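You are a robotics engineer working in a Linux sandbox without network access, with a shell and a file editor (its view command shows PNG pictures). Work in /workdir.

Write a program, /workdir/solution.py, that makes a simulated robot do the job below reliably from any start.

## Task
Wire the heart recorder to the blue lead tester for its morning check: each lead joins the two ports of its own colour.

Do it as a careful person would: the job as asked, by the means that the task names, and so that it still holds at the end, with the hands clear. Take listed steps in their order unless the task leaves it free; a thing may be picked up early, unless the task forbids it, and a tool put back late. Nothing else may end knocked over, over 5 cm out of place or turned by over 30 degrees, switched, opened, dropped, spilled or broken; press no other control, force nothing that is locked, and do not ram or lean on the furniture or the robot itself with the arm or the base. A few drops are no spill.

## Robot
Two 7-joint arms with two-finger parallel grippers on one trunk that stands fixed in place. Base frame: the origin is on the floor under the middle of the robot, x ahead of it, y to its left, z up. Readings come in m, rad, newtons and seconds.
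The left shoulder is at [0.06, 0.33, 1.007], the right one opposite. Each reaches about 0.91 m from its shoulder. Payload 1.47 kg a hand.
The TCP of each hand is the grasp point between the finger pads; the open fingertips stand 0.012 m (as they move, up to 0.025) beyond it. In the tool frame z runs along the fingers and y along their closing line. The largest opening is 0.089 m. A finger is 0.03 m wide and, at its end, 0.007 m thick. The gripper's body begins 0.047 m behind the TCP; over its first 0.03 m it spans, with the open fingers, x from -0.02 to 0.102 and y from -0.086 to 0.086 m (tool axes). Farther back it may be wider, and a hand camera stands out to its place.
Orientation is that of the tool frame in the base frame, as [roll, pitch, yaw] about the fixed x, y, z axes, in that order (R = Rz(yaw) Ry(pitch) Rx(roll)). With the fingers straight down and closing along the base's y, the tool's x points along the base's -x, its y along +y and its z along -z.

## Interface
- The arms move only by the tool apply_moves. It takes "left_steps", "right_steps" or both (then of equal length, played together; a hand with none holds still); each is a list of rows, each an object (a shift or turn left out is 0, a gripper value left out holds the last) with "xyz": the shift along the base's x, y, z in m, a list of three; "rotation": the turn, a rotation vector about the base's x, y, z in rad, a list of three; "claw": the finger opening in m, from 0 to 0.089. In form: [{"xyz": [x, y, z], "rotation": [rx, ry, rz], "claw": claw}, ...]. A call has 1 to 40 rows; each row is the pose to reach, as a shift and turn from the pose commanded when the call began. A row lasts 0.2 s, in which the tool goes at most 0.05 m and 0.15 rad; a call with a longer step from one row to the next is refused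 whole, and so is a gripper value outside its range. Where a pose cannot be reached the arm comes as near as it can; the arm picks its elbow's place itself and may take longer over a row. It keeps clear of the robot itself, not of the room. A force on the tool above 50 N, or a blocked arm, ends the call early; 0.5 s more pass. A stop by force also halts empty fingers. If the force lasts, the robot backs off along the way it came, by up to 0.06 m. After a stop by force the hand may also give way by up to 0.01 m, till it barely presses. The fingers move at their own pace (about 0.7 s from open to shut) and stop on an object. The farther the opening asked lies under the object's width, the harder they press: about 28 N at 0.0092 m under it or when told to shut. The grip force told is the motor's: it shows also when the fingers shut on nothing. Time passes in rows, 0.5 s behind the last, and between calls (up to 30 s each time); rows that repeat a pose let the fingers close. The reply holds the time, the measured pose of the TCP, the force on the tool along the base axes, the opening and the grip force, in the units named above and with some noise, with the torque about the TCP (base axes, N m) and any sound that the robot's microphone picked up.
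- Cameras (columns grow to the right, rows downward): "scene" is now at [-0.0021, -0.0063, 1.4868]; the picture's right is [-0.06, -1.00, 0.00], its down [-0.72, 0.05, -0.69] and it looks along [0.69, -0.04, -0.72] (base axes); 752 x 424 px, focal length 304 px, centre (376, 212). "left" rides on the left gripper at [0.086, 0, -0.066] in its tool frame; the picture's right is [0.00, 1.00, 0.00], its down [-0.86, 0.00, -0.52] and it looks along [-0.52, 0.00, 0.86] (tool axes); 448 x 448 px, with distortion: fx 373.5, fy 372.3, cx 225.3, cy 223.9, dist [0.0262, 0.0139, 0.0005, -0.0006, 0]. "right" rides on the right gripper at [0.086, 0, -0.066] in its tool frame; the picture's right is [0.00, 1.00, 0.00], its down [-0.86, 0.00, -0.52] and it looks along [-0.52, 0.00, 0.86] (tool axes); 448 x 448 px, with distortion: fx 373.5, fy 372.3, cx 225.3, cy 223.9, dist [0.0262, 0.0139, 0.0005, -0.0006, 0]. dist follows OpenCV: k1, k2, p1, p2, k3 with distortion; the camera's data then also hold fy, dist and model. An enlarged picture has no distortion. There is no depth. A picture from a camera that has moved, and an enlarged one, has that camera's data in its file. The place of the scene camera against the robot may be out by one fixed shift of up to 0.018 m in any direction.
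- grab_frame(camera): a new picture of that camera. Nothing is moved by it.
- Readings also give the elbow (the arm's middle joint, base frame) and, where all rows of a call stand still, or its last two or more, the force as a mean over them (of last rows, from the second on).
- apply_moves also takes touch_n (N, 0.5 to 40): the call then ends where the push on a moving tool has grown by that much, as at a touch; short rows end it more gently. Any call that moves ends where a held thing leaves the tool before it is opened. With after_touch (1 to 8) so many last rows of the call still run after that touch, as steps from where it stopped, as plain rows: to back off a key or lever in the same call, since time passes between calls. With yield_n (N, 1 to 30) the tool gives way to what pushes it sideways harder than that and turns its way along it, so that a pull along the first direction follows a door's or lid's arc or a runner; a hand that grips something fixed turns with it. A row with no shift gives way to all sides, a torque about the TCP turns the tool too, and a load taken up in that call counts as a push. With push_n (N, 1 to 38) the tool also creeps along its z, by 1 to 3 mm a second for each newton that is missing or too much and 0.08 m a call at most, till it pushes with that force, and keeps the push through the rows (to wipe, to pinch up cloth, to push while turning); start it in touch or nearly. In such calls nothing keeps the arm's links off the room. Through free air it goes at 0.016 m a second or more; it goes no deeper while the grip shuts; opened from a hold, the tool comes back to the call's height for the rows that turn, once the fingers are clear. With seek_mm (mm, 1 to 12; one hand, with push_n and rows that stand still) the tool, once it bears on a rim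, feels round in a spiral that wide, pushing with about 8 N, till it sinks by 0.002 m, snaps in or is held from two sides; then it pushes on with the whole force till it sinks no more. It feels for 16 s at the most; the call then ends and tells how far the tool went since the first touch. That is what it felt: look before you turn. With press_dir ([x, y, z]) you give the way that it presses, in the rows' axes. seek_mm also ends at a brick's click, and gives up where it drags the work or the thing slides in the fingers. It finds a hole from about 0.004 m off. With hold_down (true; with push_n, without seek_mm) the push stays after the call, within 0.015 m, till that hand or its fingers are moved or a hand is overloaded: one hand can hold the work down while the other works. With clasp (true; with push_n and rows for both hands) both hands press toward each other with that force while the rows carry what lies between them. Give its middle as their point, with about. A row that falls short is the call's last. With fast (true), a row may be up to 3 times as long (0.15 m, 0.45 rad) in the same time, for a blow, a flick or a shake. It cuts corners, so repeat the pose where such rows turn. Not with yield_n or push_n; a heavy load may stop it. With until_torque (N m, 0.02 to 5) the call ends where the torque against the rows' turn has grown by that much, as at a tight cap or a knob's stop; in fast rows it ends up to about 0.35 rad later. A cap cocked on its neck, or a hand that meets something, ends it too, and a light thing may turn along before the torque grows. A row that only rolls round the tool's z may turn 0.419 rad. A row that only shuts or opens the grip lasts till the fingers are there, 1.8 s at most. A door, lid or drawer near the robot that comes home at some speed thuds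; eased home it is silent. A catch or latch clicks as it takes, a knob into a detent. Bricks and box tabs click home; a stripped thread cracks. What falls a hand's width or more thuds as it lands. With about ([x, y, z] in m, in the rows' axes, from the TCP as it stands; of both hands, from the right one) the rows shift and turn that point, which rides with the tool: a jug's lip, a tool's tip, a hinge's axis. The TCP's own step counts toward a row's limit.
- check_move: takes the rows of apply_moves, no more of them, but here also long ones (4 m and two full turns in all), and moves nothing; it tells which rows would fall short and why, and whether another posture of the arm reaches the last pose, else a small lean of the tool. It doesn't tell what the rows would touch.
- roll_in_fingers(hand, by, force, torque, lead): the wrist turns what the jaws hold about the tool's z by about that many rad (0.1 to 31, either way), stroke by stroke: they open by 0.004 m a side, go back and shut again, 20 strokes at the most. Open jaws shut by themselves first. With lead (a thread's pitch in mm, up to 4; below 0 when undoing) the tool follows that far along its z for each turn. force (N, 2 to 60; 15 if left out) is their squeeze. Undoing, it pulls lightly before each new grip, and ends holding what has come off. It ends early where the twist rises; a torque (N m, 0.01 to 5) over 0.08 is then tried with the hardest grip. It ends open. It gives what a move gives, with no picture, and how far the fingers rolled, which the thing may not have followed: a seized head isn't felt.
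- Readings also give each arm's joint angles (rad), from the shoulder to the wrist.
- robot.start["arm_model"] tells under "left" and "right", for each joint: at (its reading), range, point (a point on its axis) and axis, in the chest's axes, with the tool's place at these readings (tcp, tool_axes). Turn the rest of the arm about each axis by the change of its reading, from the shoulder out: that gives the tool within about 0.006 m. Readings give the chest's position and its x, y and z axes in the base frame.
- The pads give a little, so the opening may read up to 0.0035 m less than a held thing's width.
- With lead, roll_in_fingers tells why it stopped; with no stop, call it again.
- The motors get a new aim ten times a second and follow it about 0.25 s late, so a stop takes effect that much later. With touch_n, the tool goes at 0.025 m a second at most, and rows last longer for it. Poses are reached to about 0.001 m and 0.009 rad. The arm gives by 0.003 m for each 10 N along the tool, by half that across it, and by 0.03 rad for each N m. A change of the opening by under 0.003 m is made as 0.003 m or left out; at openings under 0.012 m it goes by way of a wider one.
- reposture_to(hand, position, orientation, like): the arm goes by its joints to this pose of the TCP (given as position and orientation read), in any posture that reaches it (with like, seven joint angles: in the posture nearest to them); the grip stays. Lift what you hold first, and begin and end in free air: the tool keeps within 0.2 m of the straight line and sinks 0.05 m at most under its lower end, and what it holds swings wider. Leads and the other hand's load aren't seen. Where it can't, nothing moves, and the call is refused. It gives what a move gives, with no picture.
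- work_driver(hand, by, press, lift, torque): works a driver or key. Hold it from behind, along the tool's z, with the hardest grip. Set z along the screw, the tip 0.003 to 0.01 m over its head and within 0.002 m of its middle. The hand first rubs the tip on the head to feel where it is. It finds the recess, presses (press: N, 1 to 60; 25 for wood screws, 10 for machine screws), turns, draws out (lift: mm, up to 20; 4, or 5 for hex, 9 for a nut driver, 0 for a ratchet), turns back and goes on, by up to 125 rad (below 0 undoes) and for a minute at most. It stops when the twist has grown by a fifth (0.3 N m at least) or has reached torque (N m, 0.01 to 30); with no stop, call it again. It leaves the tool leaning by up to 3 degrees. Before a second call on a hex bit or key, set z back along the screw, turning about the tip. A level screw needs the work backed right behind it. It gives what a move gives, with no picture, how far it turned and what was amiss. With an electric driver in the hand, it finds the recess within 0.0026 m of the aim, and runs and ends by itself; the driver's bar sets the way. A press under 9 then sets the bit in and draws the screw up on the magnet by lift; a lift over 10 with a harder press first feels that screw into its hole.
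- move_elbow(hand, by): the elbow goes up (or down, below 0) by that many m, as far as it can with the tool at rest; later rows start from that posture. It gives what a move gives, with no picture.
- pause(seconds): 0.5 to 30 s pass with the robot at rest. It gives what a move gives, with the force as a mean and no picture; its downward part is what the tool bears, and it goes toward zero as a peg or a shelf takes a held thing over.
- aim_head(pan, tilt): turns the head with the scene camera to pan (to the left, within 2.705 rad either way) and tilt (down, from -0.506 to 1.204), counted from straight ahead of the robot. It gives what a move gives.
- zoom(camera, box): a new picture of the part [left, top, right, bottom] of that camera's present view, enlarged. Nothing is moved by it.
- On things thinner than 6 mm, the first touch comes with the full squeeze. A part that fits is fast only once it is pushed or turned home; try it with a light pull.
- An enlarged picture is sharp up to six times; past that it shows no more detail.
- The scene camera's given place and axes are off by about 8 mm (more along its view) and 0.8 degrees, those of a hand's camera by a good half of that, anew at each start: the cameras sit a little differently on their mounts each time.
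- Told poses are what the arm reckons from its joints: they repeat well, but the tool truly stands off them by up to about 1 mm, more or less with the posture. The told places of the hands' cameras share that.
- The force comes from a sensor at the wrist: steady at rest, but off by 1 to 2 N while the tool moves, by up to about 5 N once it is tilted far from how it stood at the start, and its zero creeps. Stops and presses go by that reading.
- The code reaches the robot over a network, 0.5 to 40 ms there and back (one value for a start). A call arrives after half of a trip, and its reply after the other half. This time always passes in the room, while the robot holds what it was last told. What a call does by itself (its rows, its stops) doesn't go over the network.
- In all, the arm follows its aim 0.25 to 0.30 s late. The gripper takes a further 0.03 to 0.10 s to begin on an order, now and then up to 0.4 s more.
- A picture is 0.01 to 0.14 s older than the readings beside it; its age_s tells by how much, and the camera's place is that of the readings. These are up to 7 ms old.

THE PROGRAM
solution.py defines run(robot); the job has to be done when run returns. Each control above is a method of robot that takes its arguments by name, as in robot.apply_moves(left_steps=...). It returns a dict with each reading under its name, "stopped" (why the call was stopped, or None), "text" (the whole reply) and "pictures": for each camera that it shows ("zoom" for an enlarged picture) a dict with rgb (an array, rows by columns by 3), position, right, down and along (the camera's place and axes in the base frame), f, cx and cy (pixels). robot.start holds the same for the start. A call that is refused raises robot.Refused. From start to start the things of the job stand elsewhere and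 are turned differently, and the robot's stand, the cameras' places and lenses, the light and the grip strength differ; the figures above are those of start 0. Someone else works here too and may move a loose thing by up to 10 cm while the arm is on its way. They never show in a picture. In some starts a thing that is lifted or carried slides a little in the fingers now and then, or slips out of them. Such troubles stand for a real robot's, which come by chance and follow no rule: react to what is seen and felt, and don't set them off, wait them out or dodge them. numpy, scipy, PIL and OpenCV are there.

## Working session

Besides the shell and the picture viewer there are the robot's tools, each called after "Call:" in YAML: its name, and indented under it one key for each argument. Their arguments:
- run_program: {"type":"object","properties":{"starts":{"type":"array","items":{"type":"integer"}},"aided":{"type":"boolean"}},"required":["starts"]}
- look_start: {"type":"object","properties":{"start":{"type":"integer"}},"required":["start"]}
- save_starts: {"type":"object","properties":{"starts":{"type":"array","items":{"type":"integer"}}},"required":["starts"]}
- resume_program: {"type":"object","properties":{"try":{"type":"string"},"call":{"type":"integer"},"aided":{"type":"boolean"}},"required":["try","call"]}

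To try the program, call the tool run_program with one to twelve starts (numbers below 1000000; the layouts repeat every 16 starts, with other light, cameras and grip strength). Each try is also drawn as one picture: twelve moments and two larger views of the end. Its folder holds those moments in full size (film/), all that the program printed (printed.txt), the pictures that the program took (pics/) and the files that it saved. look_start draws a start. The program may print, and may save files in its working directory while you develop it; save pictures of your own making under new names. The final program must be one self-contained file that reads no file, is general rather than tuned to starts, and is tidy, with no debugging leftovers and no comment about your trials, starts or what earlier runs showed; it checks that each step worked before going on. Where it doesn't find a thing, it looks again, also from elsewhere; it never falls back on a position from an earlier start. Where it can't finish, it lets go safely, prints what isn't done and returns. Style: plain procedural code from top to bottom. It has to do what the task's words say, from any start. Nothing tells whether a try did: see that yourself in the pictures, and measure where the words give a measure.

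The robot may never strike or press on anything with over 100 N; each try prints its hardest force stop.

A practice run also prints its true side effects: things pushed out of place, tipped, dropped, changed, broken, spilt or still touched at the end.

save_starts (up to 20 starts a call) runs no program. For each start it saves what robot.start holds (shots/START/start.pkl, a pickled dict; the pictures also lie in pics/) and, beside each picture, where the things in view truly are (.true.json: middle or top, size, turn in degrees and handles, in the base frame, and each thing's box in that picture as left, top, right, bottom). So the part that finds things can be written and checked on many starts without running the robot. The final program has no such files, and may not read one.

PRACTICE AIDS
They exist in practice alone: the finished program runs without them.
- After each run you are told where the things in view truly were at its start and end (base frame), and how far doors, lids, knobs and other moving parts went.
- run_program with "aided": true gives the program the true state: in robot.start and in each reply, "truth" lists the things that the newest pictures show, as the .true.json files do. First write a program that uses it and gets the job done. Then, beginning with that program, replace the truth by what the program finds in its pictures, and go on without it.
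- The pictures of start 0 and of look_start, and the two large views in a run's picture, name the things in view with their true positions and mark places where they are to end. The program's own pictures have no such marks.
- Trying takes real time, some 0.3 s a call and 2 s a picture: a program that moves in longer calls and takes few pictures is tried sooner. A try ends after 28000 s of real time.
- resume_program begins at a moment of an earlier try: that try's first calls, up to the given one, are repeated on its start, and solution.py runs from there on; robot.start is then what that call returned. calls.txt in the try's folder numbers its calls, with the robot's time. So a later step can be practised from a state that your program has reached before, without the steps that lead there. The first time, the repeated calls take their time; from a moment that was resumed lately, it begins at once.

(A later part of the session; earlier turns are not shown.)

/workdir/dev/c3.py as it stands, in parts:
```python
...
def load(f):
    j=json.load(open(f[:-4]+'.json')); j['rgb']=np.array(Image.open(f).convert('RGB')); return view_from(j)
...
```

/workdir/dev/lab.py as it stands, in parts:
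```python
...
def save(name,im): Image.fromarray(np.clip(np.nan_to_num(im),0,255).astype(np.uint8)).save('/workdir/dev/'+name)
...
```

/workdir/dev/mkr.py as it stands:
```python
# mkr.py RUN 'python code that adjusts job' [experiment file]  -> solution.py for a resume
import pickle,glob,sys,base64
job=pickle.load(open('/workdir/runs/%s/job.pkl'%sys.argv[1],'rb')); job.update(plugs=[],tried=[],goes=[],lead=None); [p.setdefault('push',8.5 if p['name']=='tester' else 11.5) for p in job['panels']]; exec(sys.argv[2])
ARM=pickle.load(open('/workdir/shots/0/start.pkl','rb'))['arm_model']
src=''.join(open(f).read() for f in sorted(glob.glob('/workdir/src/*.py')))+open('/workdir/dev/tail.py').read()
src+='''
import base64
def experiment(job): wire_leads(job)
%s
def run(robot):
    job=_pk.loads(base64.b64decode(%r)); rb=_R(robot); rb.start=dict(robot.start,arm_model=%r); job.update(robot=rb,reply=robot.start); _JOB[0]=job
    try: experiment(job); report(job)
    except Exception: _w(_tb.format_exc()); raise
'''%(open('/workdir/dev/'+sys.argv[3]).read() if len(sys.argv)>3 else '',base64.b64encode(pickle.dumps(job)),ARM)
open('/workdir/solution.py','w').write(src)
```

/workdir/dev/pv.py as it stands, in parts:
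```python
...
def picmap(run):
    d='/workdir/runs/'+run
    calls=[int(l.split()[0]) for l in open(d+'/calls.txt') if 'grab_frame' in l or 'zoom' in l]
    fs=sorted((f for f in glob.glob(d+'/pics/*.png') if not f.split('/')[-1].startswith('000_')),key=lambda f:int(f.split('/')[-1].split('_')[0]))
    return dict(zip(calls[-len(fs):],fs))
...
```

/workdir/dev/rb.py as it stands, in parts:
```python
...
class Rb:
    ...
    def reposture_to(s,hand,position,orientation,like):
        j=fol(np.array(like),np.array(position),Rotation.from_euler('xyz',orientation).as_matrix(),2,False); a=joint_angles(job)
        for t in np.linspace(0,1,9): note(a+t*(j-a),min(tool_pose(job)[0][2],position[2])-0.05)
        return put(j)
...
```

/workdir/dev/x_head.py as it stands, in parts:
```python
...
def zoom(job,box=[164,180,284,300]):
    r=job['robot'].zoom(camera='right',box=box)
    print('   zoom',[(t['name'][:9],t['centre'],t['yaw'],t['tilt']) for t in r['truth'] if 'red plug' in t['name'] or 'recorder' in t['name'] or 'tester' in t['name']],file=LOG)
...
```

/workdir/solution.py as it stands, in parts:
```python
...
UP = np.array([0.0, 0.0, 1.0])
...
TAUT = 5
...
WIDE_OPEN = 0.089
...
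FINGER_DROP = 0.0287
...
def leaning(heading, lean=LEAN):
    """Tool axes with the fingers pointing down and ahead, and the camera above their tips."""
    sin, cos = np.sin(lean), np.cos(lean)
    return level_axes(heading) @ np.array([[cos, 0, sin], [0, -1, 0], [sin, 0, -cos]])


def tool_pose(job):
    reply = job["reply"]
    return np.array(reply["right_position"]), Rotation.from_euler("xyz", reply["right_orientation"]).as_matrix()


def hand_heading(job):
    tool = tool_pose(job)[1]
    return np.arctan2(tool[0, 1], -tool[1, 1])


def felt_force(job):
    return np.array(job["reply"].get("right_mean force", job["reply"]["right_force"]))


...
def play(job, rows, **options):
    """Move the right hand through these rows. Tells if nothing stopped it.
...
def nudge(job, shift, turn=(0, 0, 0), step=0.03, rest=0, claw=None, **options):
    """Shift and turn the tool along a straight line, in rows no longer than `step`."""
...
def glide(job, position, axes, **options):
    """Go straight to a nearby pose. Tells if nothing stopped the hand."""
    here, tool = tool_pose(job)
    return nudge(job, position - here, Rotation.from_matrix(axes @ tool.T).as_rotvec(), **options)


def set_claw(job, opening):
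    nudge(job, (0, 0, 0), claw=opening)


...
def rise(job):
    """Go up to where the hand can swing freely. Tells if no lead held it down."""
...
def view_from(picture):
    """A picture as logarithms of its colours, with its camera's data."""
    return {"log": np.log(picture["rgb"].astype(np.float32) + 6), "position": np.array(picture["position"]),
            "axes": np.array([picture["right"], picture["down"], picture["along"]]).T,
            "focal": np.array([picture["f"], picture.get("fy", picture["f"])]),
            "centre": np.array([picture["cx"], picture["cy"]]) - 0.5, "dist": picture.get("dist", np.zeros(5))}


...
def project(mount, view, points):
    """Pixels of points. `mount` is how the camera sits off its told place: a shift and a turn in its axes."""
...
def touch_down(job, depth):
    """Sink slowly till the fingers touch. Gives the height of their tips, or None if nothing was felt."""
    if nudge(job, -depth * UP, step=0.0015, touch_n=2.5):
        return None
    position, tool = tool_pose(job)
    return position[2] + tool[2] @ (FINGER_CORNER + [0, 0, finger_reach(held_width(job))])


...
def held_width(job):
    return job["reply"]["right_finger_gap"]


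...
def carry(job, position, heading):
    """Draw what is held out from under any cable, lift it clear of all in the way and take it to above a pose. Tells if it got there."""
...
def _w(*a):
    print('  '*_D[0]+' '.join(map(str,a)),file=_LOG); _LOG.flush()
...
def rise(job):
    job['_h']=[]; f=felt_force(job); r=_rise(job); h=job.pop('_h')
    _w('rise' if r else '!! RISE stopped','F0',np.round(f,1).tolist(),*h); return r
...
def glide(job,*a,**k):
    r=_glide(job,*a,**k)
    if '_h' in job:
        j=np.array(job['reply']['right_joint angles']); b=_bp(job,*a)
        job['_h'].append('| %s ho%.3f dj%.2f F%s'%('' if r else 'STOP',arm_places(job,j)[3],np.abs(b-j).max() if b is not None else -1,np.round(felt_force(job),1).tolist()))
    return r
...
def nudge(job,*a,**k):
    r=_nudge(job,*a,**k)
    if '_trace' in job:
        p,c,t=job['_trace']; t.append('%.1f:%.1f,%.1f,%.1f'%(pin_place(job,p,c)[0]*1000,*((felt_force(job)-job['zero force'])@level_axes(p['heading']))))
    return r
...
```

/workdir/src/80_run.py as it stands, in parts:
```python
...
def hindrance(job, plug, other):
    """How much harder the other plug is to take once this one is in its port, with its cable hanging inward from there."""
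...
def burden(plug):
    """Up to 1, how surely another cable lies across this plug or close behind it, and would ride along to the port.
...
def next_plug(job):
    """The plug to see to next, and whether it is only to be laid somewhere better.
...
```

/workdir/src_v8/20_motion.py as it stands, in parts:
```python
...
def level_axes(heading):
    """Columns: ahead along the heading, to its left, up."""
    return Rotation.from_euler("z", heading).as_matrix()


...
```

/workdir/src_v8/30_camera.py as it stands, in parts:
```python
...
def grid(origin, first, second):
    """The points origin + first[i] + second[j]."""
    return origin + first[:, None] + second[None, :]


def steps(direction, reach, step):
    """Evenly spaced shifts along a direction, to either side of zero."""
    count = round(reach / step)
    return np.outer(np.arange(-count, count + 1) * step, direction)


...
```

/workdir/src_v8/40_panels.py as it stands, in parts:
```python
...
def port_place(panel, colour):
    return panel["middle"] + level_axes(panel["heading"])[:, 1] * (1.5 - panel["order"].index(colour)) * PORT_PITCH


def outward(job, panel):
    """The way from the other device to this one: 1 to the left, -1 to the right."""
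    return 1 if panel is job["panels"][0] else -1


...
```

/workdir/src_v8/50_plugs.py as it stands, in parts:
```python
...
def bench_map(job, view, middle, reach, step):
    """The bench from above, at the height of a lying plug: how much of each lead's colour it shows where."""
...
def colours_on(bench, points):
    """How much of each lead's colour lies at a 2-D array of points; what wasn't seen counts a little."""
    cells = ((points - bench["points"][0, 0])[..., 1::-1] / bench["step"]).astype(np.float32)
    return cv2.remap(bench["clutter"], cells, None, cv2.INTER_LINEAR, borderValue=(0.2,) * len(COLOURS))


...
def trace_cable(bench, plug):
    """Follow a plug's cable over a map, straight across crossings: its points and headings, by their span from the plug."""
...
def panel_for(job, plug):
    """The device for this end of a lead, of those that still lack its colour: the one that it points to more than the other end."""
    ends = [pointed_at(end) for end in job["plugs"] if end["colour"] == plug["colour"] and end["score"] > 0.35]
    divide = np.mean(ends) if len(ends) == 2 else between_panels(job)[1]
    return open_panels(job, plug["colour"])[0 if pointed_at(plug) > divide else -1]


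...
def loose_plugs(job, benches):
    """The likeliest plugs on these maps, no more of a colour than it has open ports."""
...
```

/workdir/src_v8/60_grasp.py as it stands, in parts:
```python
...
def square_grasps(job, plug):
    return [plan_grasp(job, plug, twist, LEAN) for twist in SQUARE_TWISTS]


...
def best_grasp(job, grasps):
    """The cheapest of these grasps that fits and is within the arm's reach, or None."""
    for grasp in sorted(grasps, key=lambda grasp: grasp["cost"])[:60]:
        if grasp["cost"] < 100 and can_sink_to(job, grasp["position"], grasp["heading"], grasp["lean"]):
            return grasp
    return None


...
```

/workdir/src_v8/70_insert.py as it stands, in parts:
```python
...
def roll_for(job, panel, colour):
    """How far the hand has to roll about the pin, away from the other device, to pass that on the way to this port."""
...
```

View /workdir/dev/a.png

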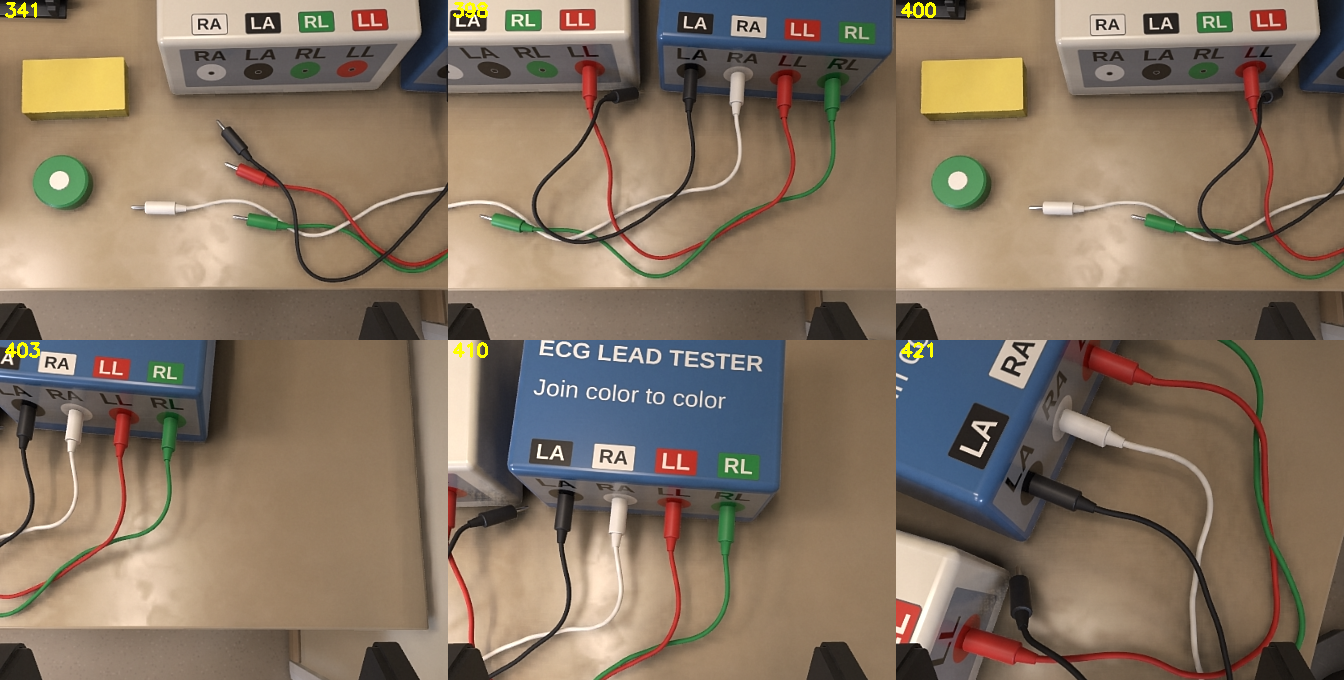

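```bash
cd /workdir/dev && cat lab.py c3.py pv.py | head -80; ls -t *.py | head -12; cat g9.py | head -40; cat x21.py
```

```text
import sys,pickle,glob,time,types,numpy as np,cv2
exec(''.join(open(f).read() for f in sorted(glob.glob('/workdir/src/[1-8]*.py'))),globals())
from PIL import Image
np.set_printoptions(precision=4,suppress=True,linewidth=220)
def save(name,im): Image.fromarray(np.clip(np.nan_to_num(im),0,255).astype(np.uint8)).save('/workdir/dev/'+name)
def logs(pat='01[23]_start*'):
    for d in sorted(glob.glob('/workdir/runs/'+pat)):
        yield d.split('/')[-1],pickle.load(open(d+'/log.pkl','rb'))
def true_panels(L):
    T={}
    for e in L:
        for t in e['truth'] or []:
            if t['name'] in('heart recorder','lead tester'):
                yaw=np.radians((t['yaw']+45)%90-45); f=np.array(t['centre'])-level_axes(yaw)[:,0]*(0.12 if 'rec' in t['name'] else 0.07); f[2]=0.782
                T[t['name']]=(f,yaw)
    return [T['heart recorder'],T['lead tester']]
from lab import *
import json,re
from pv import picmap
def load(f):
    j=json.load(open(f[:-4]+'.json')); j['rgb']=np.array(Image.open(f).convert('RGB')); return view_from(j)
def plug_score(job,views,panel,colour):
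    ahead,left,_=level_axes(panel['heading']).T
    outline=[(side*PLUG_RADIUS*left-back*ahead,side*left) for side in(-1,1) for back in(0.012,0.017,0.022,0.027)]
    centres=grid(port_place(panel,colour),steps(ahead,0.002,0.002),steps(left,0.004,0.001))
    return max(outline_scores(job,view,centres,outline,0.002)[...,COLOURS.index(colour)].max() for view in views)
def find_edge(job,views):
    middle=np.mean([p['middle'] for p in job['panels']],axis=0)*[1,1,0]+[-0.2,0,job['bench']]
    points=grid(middle,steps([1,0,0],0.1,0.002),steps([0,1,0],0.2,0.004))
    rows=np.nanmedian(np.hstack([colours_at(job,v,points) for v in views]),axis=1)
    ch=np.nan_to_num(np.linalg.norm(rows[4:]-rows[:-4],axis=1))
    return points[2+ch.argmax(),0,0],np.sort(ch)[::-1][[0,6]]
if __name__=='__main__':
 for run,last in(('025_start2',385),('025_start3',999),('025_start5',440),('025_start8',1600),('015_start0',999),('015_start1',999)):
    d='/workdir/runs/'+run; job=pickle.load(open(d+'/job.pkl','rb')); m=picmap(run); L=open(d+'/log.txt').read().split('\n')
    st=[l for l in L if l.startswith('  state')][1]; P=re.findall(r'middle:(\[[^\]]*\]), heading:([-\d.]+)',st)
    for p,(mi,h) in zip(job['panels'],P): p['middle']=np.array(eval(mi)); p['heading']=float(h)
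    cur=None;Y=[];N=[];E=[]
    for l in L:
        s=l.strip()
        if s.startswith('> survey'): cur=[];T=[]
        elif s.startswith('pic') and cur is not None: cur.append(int(s.split()[1]))
        elif s.startswith('TRUTH') and cur is not None: T+=eval(s[6:])
        elif s.startswith('< survey'):
            if len(cur)==3 and cur[0]<last:
                V=[load(m[c]) for c in cur]; E.append(find_edge(job,V))
                for p in job['panels']:
                    for c in COLOURS:
                        isin=any(t[0]==c+' plug' and np.linalg.norm(np.array(t[1])-port_place(p,c))<0.025 for t in T)
                        (Y if isin else N).append((round(float(plug_score(job,V,p,c)),2),c[0],cur[0]))
            cur=None
    print(run,'in',sorted(Y)[:4],'out',sorted(N)[::-1][:4]); print('   edge',np.round([e[0] for e in E],3)[:9],E[0][1],[p['middle'][0] for p in job['panels']])
import sys,glob,numpy as np,cv2
from PIL import Image
def picmap(run):
    d='/workdir/runs/'+run
    calls=[int(l.split()[0]) for l in open(d+'/calls.txt') if 'grab_frame' in l or 'zoom' in l]
    fs=sorted((f for f in glob.glob(d+'/pics/*.png') if not f.split('/')[-1].startswith('000_')),key=lambda f:int(f.split('/')[-1].split('_')[0]))
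    return dict(zip(calls[-len(fs):],fs))
if __name__=='__main__':
    # pv.py run cols scale calls...
    m=picmap(sys.argv[1]); cols=int(sys.argv[2]); sc=float(sys.argv[3]); ims=[]
    for n in map(int,sys.argv[4:]):
        k=min(m,key=lambda c:abs(c-n)); im=np.array(Image.open(m[k]).convert('RGB'))[:340]
        im=cv2.resize(im,None,fx=sc,fy=sc,interpolation=cv2.INTER_CUBIC if sc>1 else cv2.INTER_AREA); cv2.putText(im,str(k),(4,16),0,0.6,(255,255,0),2); ims.append(im)
    H=max(i.shape[0] for i in ims); W=max(i.shape[1] for i in ims); out=np.zeros(((len(ims)+cols-1)//cols*H,cols*W,3),np.uint8)
    for k,im in enumerate(ims): out[k//cols*H:k//cols*H+im.shape[0],k%cols*W:k%cols*W+im.shape[1]]=im
    Image.fromarray(out).save('/workdir/dev/a.png')
h5.py
h4.py
h3.py
h2.py
h1.py
g9.py
g8.py
g7.py
last.py
sum.py
x21.py
mkr.py
import pickle,numpy as np,cv2
from PIL import Image
D=pickle.load(open('/tmp/dec_a.pkl','rb'))+pickle.load(open('/tmp/dec_b.pkl','rb'))
print(len(D))
for d,n in zip(D,D[1:]+[None]):
    c=[p for p in d['plugs'] if p['chosen']]
    if not c: continue
    c=c[0]; own=c['own'].mean(1).min(); moved=[]
    if n and n['run']==d['run']:
        for p in d['plugs']:
            if p['colour']==c['colour']: continue
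            q=[q for q in n['plugs'] if q['colour']==p['colour'] and q['panel']==p['panel']]
            if q and p['face']-q[0]['face']>0.015: moved.append('%s %.0f->%.0f'%(p['colour'],p['face']*1000,q[0]['face']*1000))
            if not q: moved.append(p['colour']+' gone')
    done=n is None or n['run']!=d['run'] or n['plugged']!=d['plugged']
    if c['burden']>0.2 or moved or own<0.7:
        alt=sorted((p['cost']+28*p['burden']-c['cost']-28*c['burden'],p['colour'],p['burden']) for p in d['plugs'] if p is not c)
        print(d['run'][9:],d['call'],c['colour'],c['panel'][0],'PLUG' if done else 'lay ','b%.2f own%.2f s%.2f'%(c['burden'],own,c['score']),moved,' '.join('%s+%.0f(b%.1f)'%(a[1],a[0],a[2]) for a in alt[:2]))
def experiment(job):
    global work_in
    real=work_in; cut=[]
    def short(job,panel,colour,force,limit,twists):
        if twists>3 and colour=='white' and not cut:
            cut.append(1); twists=0; force=6
            r=real(job,panel,colour,force,limit,twists); panel['push']-=1.5; return r
        return real(job,panel,colour,force,limit,twists)
    work_in=short
    wire_leads(job); report(job)
    # pull the recorder's green plug till it pops, leave it, and let the loop mend it
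    panel=job['panels'][0]; colour='green'; job['hang']=FINGER_DROP-PLUG_RADIUS; job['roll']=0; job['lead']=colour
    set_claw(job,0.019); travel(job,pose_for_pin(job,panel,colour,(-0.04,0,0))[0]+0.05*UP,panel['heading'])
    for pin in ((-0.005,0,0.03),(0.008,0,-0.009)): move_pin(job,panel,colour,pin,step=0.005,rest=2,touch_n=4)
    job['zero force']=felt_force(job); set_claw(job,0); nudge(job,(0,0,0),rest=2)
    for _ in range(30):
        nudge(job,-0.001*level_axes(panel['heading'])[:,0],rest=2); _w('pull',np.round(pin_place(job,panel,colour)*1000,1).tolist(),push_felt(job,panel),held_width(job))
        if not panel['plugged'][colour]: break
    ease_off(job,panel); let_go(job); take_view(job)
    wire_leads(job)
```

```bash
cd /workdir/dev && cat g8.py; cat > i1.py <<'EOF'
from lab import *
from c3 import load
from pv import picmap
run='043_start9008'; job=pickle.load(open('/workdir/runs/%s/job.pkl'%run,'rb')); m=picmap(run)
S=pickle.load(open('/workdir/shots/0/start.pkl','rb'))
job['robot']=types.SimpleNamespace(start=S); job['reply']=S
job['panels'][0]['plugged']={}; job['tried']=[]; job['goes']=[]; job['device']=job['panels'][1]
V=[load(m[c]) for c in (337,339,341)]
B=[bench_map(job,v,v['position']+[0.08,0,0],(0.16,0.24),0.0015) for v in V]
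job['plugs']=loose_plugs(job,B)
for plug in job['plugs']:
    panel,grasp=panel_for(job,plug),best_grasp(job,square_grasps(job,plug))
    port,side=port_place(panel,plug['colour']),outward(job,panel)
    print(plug['colour'],plug['middle'],'score %.2f burden %.2f'%(plug['score'],burden(plug)),'clutter',grasp and round(float(grasp['clutter']),1),'harms',[round(float(hindrance(job,plug,o)),1) for o in job['plugs']],'order %.1f'%(40*side*(port-panel['middle'])[1]),'roll',roll_for(job,panel,plug['colour']))
print(next_plug(job)[0]['colour'])
b=[p for p in job['plugs'] if p['colour']=='red'][0]['bench']
sh=b['shares']; im=np.stack([np.maximum(sh[...,0],sh[...,3]),np.maximum(sh[...,1],sh[...,3]),np.maximum(sh[...,2],sh[...,3])],-1)[::-1,::-1]*255
save('a.png',cv2.resize(im,None,fx=4,fy=4,interpolation=cv2.INTER_NEAREST))
plug=[p for p in job['plugs'] if p['colour']=='red'][0]
for span,(point,heading) in trace_cable(plug['bench'],plug).items():
    along, beside, _ = level_axes(heading).T
    shares = colours_on(plug["bench"], grid(point, steps(along, 0.002, 0.001), steps(beside, 0.001, 0.001))).min(1)
    print('%.3f'%span,shares.max(0))
EOF
python3 i1.py
```

```text
from g3 import *
# table of every decision: the choices' costs, burdens and the plugs' places
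src=(lambda t:t[t.index('def next_plug'):t.index('def move_end')])(open('/workdir/src/80_run.py').read()).replace('    return min(choices','    return choices\n    return min(choices')
G=dict(next_plug.__globals__); exec(src,G)
out=[]
for run in sys.argv[2:]:
    for job,surv,m,col,mid in decisions(run):
        if col is None: continue
        B=maps(job,m,surv); job['plugs']=loose_plugs(job,B)
        if not job['plugs']: continue
        ch=G['next_plug'](job); P=[]
        for plug,c in zip(job['plugs'],ch):
            a,b,_=level_axes(plug['heading']).T; pan=panel_for(job,plug)
            own=colours_on(plug['bench'],grid(plug['middle'],steps(a,0.011,0.001),steps(b,0.002,0.001)))[...,COLOURS.index(plug['colour'])]
            view=plug['bench']['view']; pts=grid(plug['middle']-0.035*a,steps(b,0.03,0.0005),steps(a,0.07,0.0005))
            im=np.clip(np.nan_to_num(np.exp(colours_at(job,view,pts))-6)*1.3,0,255).astype(np.uint8).copy()
            P.append(dict(colour=plug['colour'],middle=plug['middle'],heading=plug['heading'],score=plug['score'],cost=c[0],aside=c[2],burden=burden(plug),own=own,im=im,panel=pan['name'],
                          face=float((pan['middle']-plug['middle'])@level_axes(pan['heading'])[:,0]),chosen=np.linalg.norm(plug['middle']-mid)<0.01))
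        out.append(dict(run=run,call=surv[-1],plugs=P,plugged=[list(p['plugged']) for p in job['panels']]))
pickle.dump(out,open('/tmp/dec_%s.pkl'%sys.argv[1],'wb'))
green [0.5643 0.0429 0.7469] score 0.81 burden 1.00 clutter 2.2 harms [0.0, 0.0, 0.8, 3.5] order -0.8 roll -0.0
white [0.5781 0.1397 0.7469] score 0.76 burden 0.07 clutter 0.0 harms [10.0, 0.0, 30.0, 10.0] order 2.5 roll -0.0
black [0.6443 0.0688 0.7469] score 0.64 burden 0.00 clutter 0.0 harms [10.0, 0.0, 0.0, 11.1] order 0.8 roll -0.0
red [0.6115 0.054  0.7469] score 0.62 burden 1.00 clutter 2.4 harms [0.0, 0.0, 0.0, 0.0] order -2.5 roll -0.0
red
0.025 [ 1.  0. -0. -0.]
0.030 [0.4405 0.     0.4767 0.    ]
0.035 [0.9551 0.     0.     0.    ]
0.040 [0.9142 0.     0.     0.    ]
0.045 [ 0.9661  0.     -0.     -0.    ]
0.050 [0.8655 0.     0.     0.    ]
0.055 [0.9601 0.     0.     0.    ]
0.060 [0.8175 0.     0.     0.    ]
0.065 [ 0.8685  0.     -0.     -0.    ]
0.070 [0.8479 0.     0.     0.    ]
0.075 [0.8122 0.     0.     0.    ]
0.080 [0.8392 0.     0.     0.    ]
0.085 [0.7172 0.     0.     0.    ]
0.090 [0.6513 0.     0.     0.    ]
0.095 [0.8298 0.     0.     0.    ]
0.100 [0.9561 0.     0.     0.    ]
0.105 [0.9419 0.     0.     0.    ]
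0.110 [ 0.9862  0.     -0.     -0.    ]
0.115 [ 0.9503  0.     -0.     -0.    ]
0.120 [0.9053 0.     0.     0.    ]
0.125 [ 0.8683  0.     -0.     -0.    ]
0.130 [0.9205 0.     0.     0.    ]
0.135 [0.8445 0.     0.     0.    ]
0.140 [ 0.7608  0.     -0.     -0.    ]
0.145 [0.9216 0.     0.     0.    ]
0.150 [ 0.8654  0.      0.0684 -0.    ]
0.155 [0.8821 0.     0.1832 0.    ]
0.160 [0.8803 0.     0.     0.    ]
0.165 [0.7898 0.     0.     0.    ]
0.170 [0.8158 0.     0.     0.    ]
0.175 [ 0.5658  0.     -0.     -0.    ]
```

View /workdir/dev/a.png

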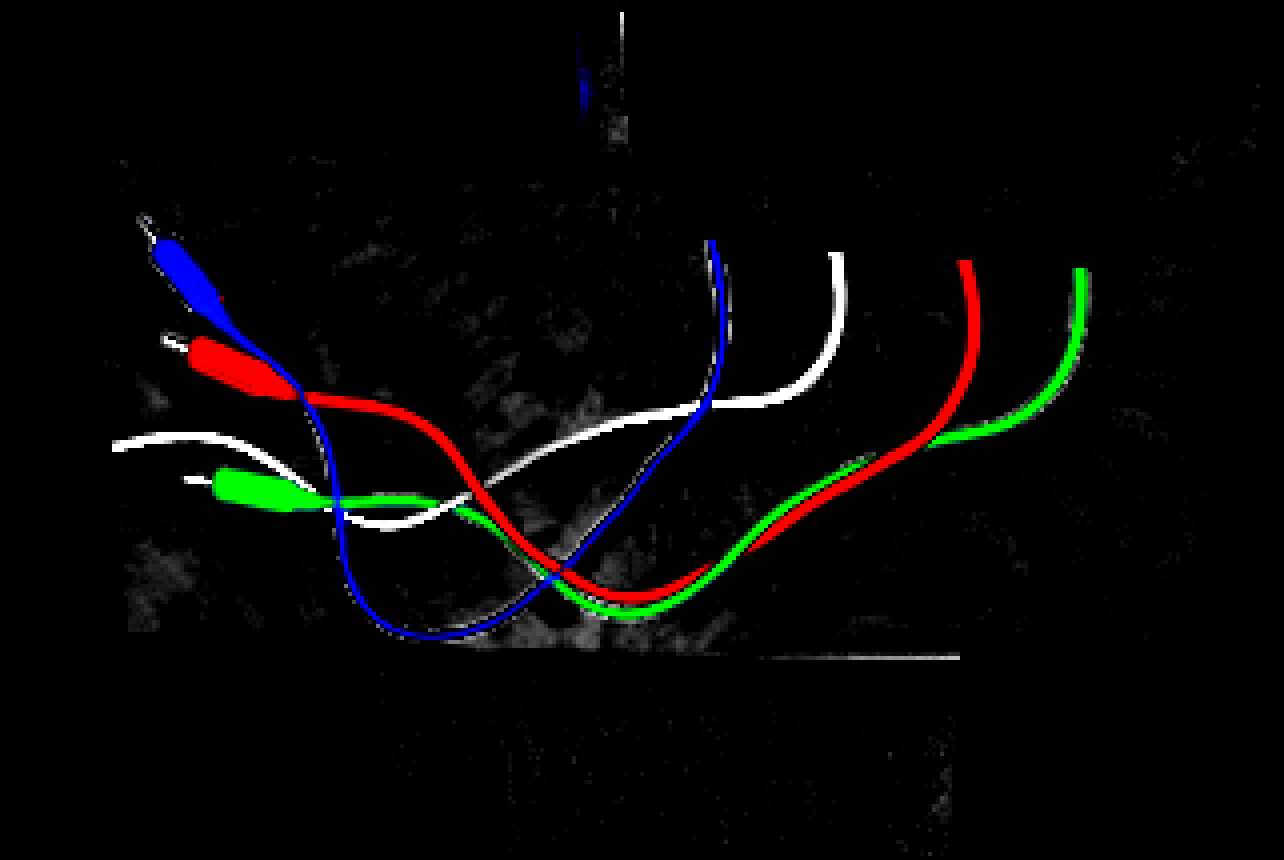

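```bash
cd /workdir/dev && cat > x22.py <<'EOF'
def _snap(job,tag):
    rb=job['robot']; _w('SNAP',tag,np.round(tool_pose(job)[0],3).tolist(),held_width(job),np.round(felt_force(job),1).tolist())
    rb.grab_frame(camera='right')
    p=rb.grab_frame(camera='left')['pictures']['left']
    u=project(np.zeros(6),view_from(p),tool_pose(job)[0]); u=np.clip(u,100,347)
    rb.zoom(camera='left',box=[int(u[0]-100),int(u[1]-100),int(u[0]+100),int(u[1]+100)])
def _left(job):
    job['reply']=job['robot'].reposture_to(hand='left',position=[0.60,0.25,0.96],orientation=Rotation.from_matrix(leaning(np.pi/2,np.radians(-28))).as_euler('xyz').tolist())
def experiment(job):
    job['lead']='black'
    _left(job); _snap(job,'held')
    carry(job,np.array([0.5278, 0.0313, 0.7696]),-0.7610); _snap(job,'carried')
    here, tool = tool_pose(job)
    place = np.r_[here[:2], job["bench"] + FINGER_DROP]
    glide(job, place + 0.015 * UP, tool, step=0.004, touch_n=4); touch_down(job, 0.016); nudge(job, 0.001 * UP); _snap(job,'down')
    set_claw(job, 0.02); _snap(job,'open')
    nudge(job, tool_pose(job)[1] @ [0.005, 0, -0.031], touch_n=TAUT); _snap(job,'back')
    nudge(job,0.04*UP,touch_n=TAUT); _snap(job,'up4')
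    rise(job); _snap(job,'rise')
EOF
python3 mkr.py 043_start9008 "pass" x22.py && python3 -m py_compile ../solution.py
```

```text
(no output)
```

Call:
resume_program:
  try: "043_start9008"
  call: 428

```text
start 9008: the program ran to its end; ended at 891 s after 33 calls; force stops 0; side effects: w black lead is still touched; picture: runs/044_start9008/film.png
truly, at the start (base frame, m): green lead middle [0.546, -0.152, 0.742]; green plug middle [0.564, 0.043, 0.746], turned -119.0 degrees; green plug middle [0.529, -0.347, 0.746], turned 0.0 degrees; white lead middle [0.585, -0.051, 0.743]; white plug middle [0.576, 0.14, 0.746], turned -2.0 degrees; white plug middle [0.581, -0.241, 0.746], turned -10.0 degrees; red lead middle [0.638, -0.152, 0.743]; red plug middle [0.624, 0.042, 0.746], turned -4.0 degrees; red plug middle [0.654, -0.345, 0.746], turned 76.0 degrees; black lead middle [0.642, -0.077, 0.743]; black plug middle [0.637, 0.119, 0.746], turned 14.0 degrees; black plug middle [0.654, -0.272, 0.746], turned -23.0 degrees; lead tester middle [0.759, -0.194, 0.782], turned -94.0 degrees; round tape measure middle [0.6, 0.23, 0.749], turned -90.0 degrees
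truly, at the end (base frame, m): green lead middle [0.562, -0.133, 0.755]; green plug middle [0.563, 0.046, 0.746], turned -15.0 degrees; green plug middle [0.673, -0.251, 0.782], turned -102.0 degrees; white lead middle [0.583, -0.046, 0.754]; white plug middle [0.577, 0.141, 0.746], turned 2.0 degrees; white plug middle [0.679, -0.167, 0.782], turned 90.0 degrees; red lead middle [0.582, -0.121, 0.763]; red plug middle [0.685, -0.035, 0.782], turned -88.0 degrees; red plug middle [0.676, -0.209, 0.782], turned 88.0 degrees; black lead middle [0.558, -0.017, 0.826]; black plug middle [0.559, 0.033, 0.803], turned 137.0 degrees; black plug middle [0.682, -0.124, 0.782], turned -93.0 degrees; rounds card middle [0.645, 0.329, 0.797], turned -180.0 degrees; round tape measure middle [0.6, 0.23, 0.749], turned -90.0 degrees; small ward tablet middle [0.645, 0.405, 0.802], turned -180.0 degrees; thick memo pad middle [0.695, 0.223, 0.748], turned -87.0 degrees
Not done: the green lead isn't in the recorder; the black lead isn't in the recorder; the white lead isn't in the recorder.
```

```bash
cd /workdir/dev && grep -v '^pic' ../runs/044_start9008/log.txt | cut -c1-250; ls ../runs/044_start9008/pics | grep png | sort -n | tr '\n' ' '; cat > i2.py <<'EOF'
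import sys,glob,numpy as np,cv2
from PIL import Image
d='/workdir/runs/'+sys.argv[1]+'/pics/'; S=int(sys.argv[2]) if len(sys.argv)>2 else 330
key=lambda f:int(f.split('/')[-1].split('_')[0])
R=sorted((f for f in glob.glob(d+'*_right.png') if key(f)),key=key); Z=sorted(glob.glob(d+'*zoom*.png'),key=key)
R=R[-len(Z):]
T=[np.vstack([cv2.resize(np.clip(np.array(Image.open(f).convert('RGB'))*1.5,0,255).astype(np.uint8),(S,S),interpolation=cv2.INTER_AREA) for f in p]) for p in zip(R,Z)]
while len(T)%4: T.append(T[0]*0)
Image.fromarray(np.vstack([np.hstack(T[i:i+4]) for i in range(0,len(T),4)])).save('/workdir/dev/a.png')
EOF
python3 i2.py 044_start9008 360
```

```text
SNAP held [0.608, -0.009, 0.77] 0.0023 [0.3, 0.0, 0.2]
> carry [0.5278, 0.0313, 0.7696] -0.7610 #4 t=866.5
  haul [0.5278, 0.0313, 0.8409] -0.7610 F0 [0.1, -0.1, -0.2] |  ho0.177 dj0.14 F[0.5, -0.5, -0.1]
< carry True
SNAP carried [0.527, 0.031, 0.841] 0.0023 [0.5, -0.5, -0.1]
= touch_down None
SNAP down [0.528, 0.03, 0.769] 0.0023 [0.2, -0.1, 1.1]
SNAP open [0.528, 0.031, 0.77] 0.0203 [0.2, 0.3, 1.4]
SNAP back [0.517, 0.042, 0.796] 0.0203 [0.5, -0.6, -0.1]
SNAP up4 [0.517, 0.041, 0.836] 0.0203 [1.8, -1.7, -0.3]
!! RISE stopped F0 [1.8, -1.7, -0.3] | STOP ho0.170 dj0.16 F[2.3, -2.0, -1.4]
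SNAP rise [0.517, 0.04, 0.853] 0.0203 [0.9, -0.6, -0.2]
484_right.png 485_left.png 486_zoom.png 490_right.png 491_left.png 492_zoom.png 496_right.png 497_left.png 498_zoom.png 500_right.png 501_left.png 502_zoom.png 504_right.png 505_left.png 506_zoom.png 509_right.png 510_left.png 511_zoom.png 514_right.png 515_left.png 516_zoom.png 
```

View /workdir/dev/a.png

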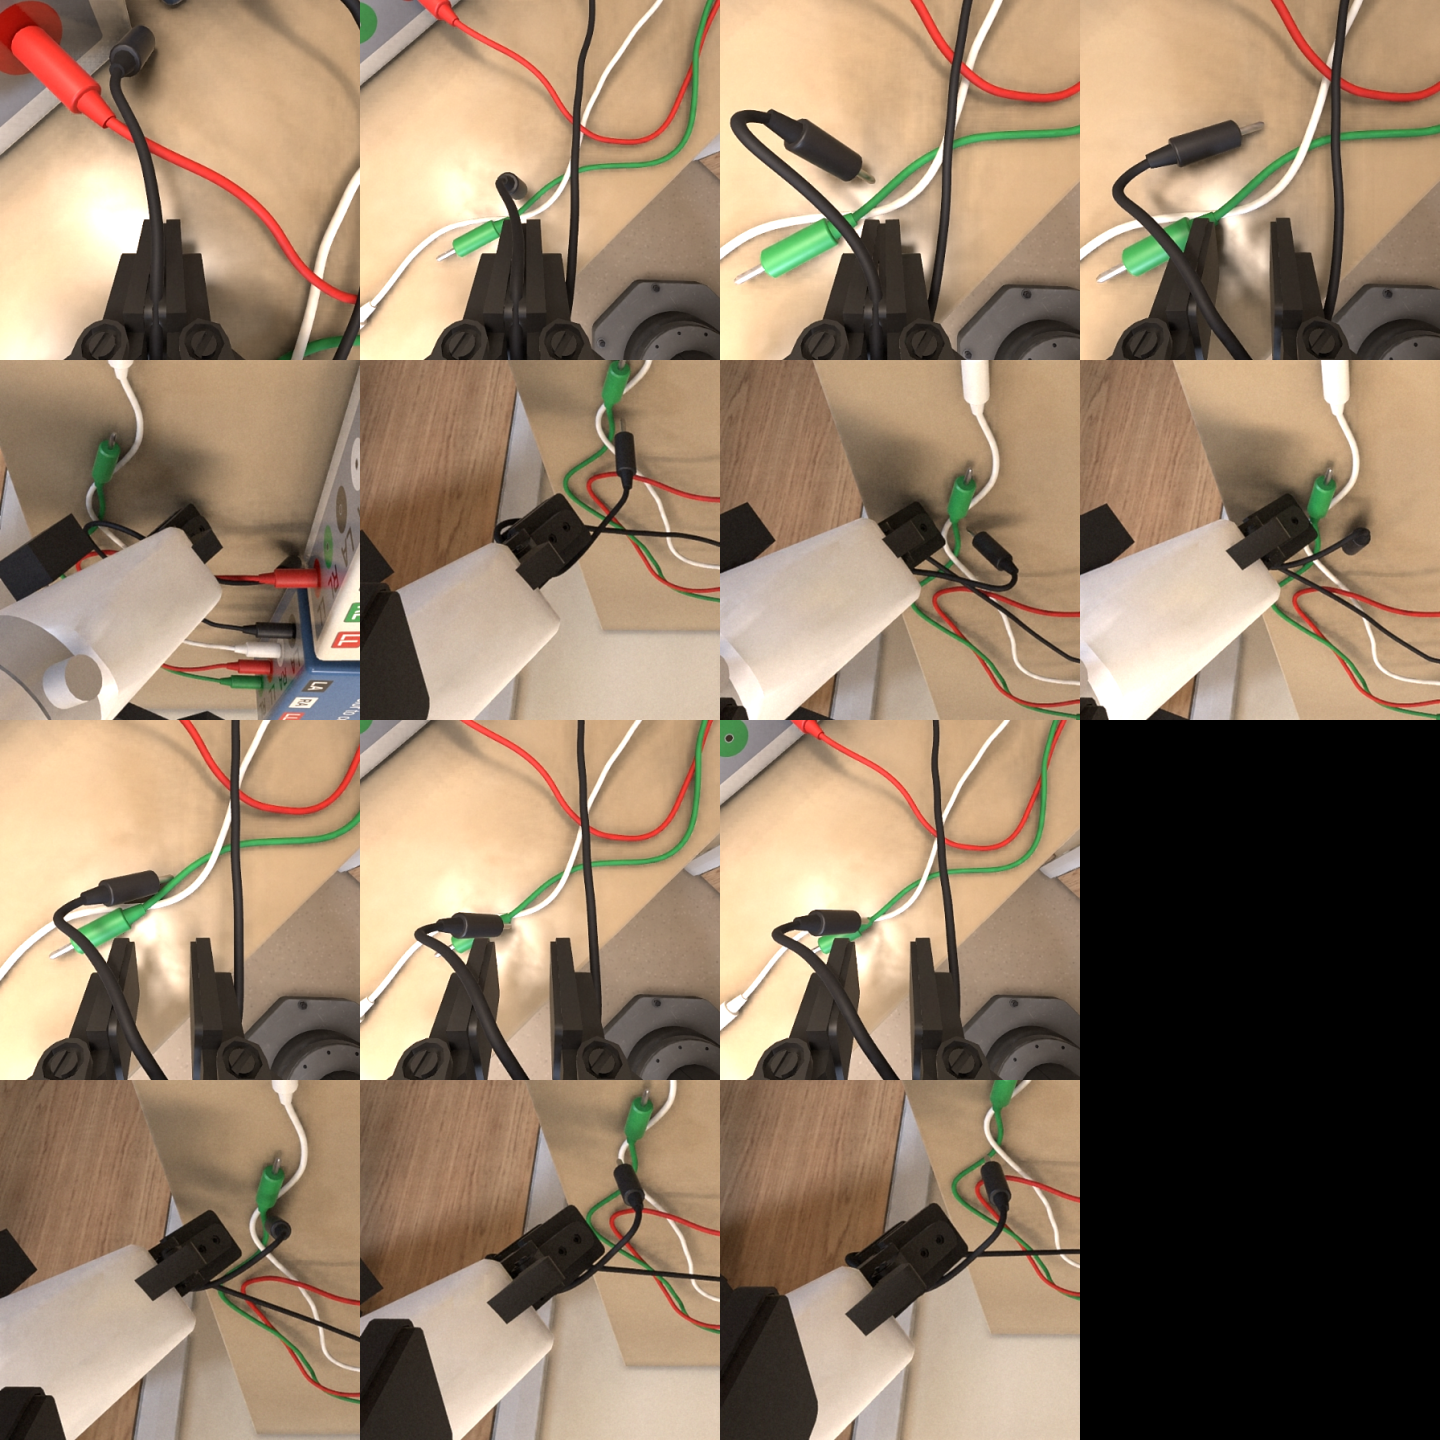

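```bash
cd /workdir/dev && cat > x23.py <<'EOF'
def _snap(job,tag):
    rb=job['robot']; _w('SNAP',tag,np.round(tool_pose(job)[0],3).tolist(),held_width(job),np.round(felt_force(job),1).tolist(),job['reply']['right_ft_torque'])
    rb.grab_frame(camera='right')
    p=rb.grab_frame(camera='left')['pictures']['left']
    u=project(np.zeros(6),view_from(p),tool_pose(job)[0]); u=np.clip(u,90,357)
    rb.zoom(camera='left',box=[int(u[0]-90),int(u[1]-90),int(u[0]+90),int(u[1]+90)])
def _left(job):
    job['reply']=job['robot'].reposture_to(hand='left',position=[0.63,0.25,0.90],orientation=Rotation.from_matrix(leaning(np.pi/2-0.3,np.radians(-42))).as_euler('xyz').tolist())
def _hook(job):
    job['lead']='black'
    _left(job)
    carry(job,np.array([0.5278, 0.0313, 0.7696]),-0.7610)
    here, tool = tool_pose(job)
    place = np.r_[here[:2], job["bench"] + FINGER_DROP]
    glide(job, place + 0.015 * UP, tool, step=0.004, touch_n=4); touch_down(job, 0.016); nudge(job, 0.001 * UP)
    set_claw(job, 0.02)
    nudge(job, tool_pose(job)[1] @ [0.005, 0, -0.031], touch_n=TAUT)
    rise(job); _snap(job,'hooked')
EOF
cp x23.py x24.py; cat >> x24.py <<'EOF'
def experiment(job):
    _hook(job)
    h=hand_heading(job); a=level_axes(h)
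    nudge(job,0.05*a[:,0],touch_n=TAUT); _snap(job,'slack')
    set_claw(job,WIDE_OPEN); _snap(job,'wide')
    glide(job,tool_pose(job)[0],leaning(h,0),touch_n=TAUT); _snap(job,'upright')
    set_claw(job,0.008); _snap(job,'narrow')
    set_claw(job,WIDE_OPEN); _snap(job,'wide')
    play(job,[{'xyz':(s*0.03*a[:,1]).tolist()} for s in (1,-1,1,-1,1,-1,0)],fast=True); _snap(job,'shaken')
    rise(job); _snap(job,'rise')
EOF
python3 mkr.py 043_start9008 "pass" x24.py && python3 -m py_compile ../solution.py
```

```text
(no output)
```

Call:
resume_program:
  try: "043_start9008"
  call: 428

```text
start 9008: the program ran to its end; ended at 906 s after 44 calls; force stops 0; side effects: none; picture: runs/045_start9008/film.png
truly, at the start (base frame, m): green lead middle [0.546, -0.152, 0.742]; green plug middle [0.564, 0.043, 0.746], turned -119.0 degrees; green plug middle [0.529, -0.347, 0.746], turned 0.0 degrees; white lead middle [0.585, -0.051, 0.743]; white plug middle [0.576, 0.14, 0.746], turned -2.0 degrees; white plug middle [0.581, -0.241, 0.746], turned -10.0 degrees; red lead middle [0.638, -0.152, 0.743]; red plug middle [0.624, 0.042, 0.746], turned -4.0 degrees; red plug middle [0.654, -0.345, 0.746], turned 76.0 degrees; black lead middle [0.642, -0.077, 0.743]; black plug middle [0.637, 0.119, 0.746], turned 14.0 degrees; black plug middle [0.654, -0.272, 0.746], turned -23.0 degrees; lead tester middle [0.759, -0.194, 0.782], turned -94.0 degrees; round tape measure middle [0.6, 0.23, 0.749], turned -90.0 degrees
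truly, at the end (base frame, m): green lead middle [0.562, -0.133, 0.755]; green plug middle [0.563, 0.046, 0.746], turned -15.0 degrees; green plug middle [0.673, -0.251, 0.782], turned -102.0 degrees; white lead middle [0.583, -0.046, 0.754]; white plug middle [0.577, 0.141, 0.746], turned 2.0 degrees; white plug middle [0.679, -0.167, 0.782], turned 89.0 degrees; red lead middle [0.582, -0.121, 0.763]; red plug middle [0.685, -0.035, 0.782], turned -88.0 degrees; red plug middle [0.676, -0.209, 0.782], turned 88.0 degrees; black lead middle [0.592, 0.003, 0.761]; black plug middle [0.616, 0.022, 0.746], turned 153.0 degrees; black plug middle [0.682, -0.125, 0.782], turned -94.0 degrees; rounds card middle [0.645, 0.329, 0.797], turned -180.0 degrees; round tape measure middle [0.6, 0.23, 0.749], turned -90.0 degrees; thick memo pad middle [0.695, 0.223, 0.748], turned -87.0 degrees; small ward tablet middle [0.645, 0.405, 0.802], turned -180.0 degrees
Not done: the green lead isn't in the recorder; the black lead isn't in the recorder; the white lead isn't in the recorder.
```

```bash
cd /workdir/dev; grep -v '^pic' ../runs/045_start9008/log.txt | cut -c1-250; python3 i2.py 045_start9008 360
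```

```text
> carry [0.5278, 0.0313, 0.7696] -0.7610 #1 t=866.1
  haul [0.5278, 0.0313, 0.8409] -0.7610 F0 [0.1, -0.1, 0.2] |  ho0.176 dj0.14 F[0.4, -0.4, 0.0]
< carry True
= touch_down None
!! RISE stopped F0 [0.5, -0.6, -0.1] |  ho0.174 dj0.10 F[3.4, -3.3, -1.8] | STOP ho0.164 dj0.16 F[2.1, -1.9, -1.2]
SNAP hooked [0.517, 0.04, 0.868] 0.02 [1.1, -1.1, -0.4] [0.03, 0.0, 0.04]
SNAP slack [0.553, 0.005, 0.868] 0.0203 [-0.1, -0.1, 0.2] [0.04, 0.02, 0.01]
SNAP wide [0.553, 0.005, 0.868] 0.0887 [-0.0, -0.1, 0.2] [0.03, 0.02, 0.01]
SNAP upright [0.553, 0.006, 0.869] 0.0887 [0.4, -0.1, -0.1] [0.02, 0.05, 0.0]
SNAP narrow [0.553, 0.006, 0.869] 0.0087 [0.5, -0.2, -0.2] [0.0, 0.05, 0.0]
SNAP wide [0.553, 0.006, 0.869] 0.0887 [0.5, -0.1, -0.1] [0.01, 0.07, 0.0]
SNAP shaken [0.552, 0.005, 0.868] 0.0887 [0.4, 0.1, -0.2] [-0.02, 0.04, 0.0]
rise F0 [0.4, 0.1, -0.2] |  ho0.133 dj0.33 F[0.1, -0.3, 0.2]
SNAP rise [0.552, 0.004, 0.931] 0.0887 [-0.1, 0.0, 0.3] [0.02, -0.01, 0.01]
```

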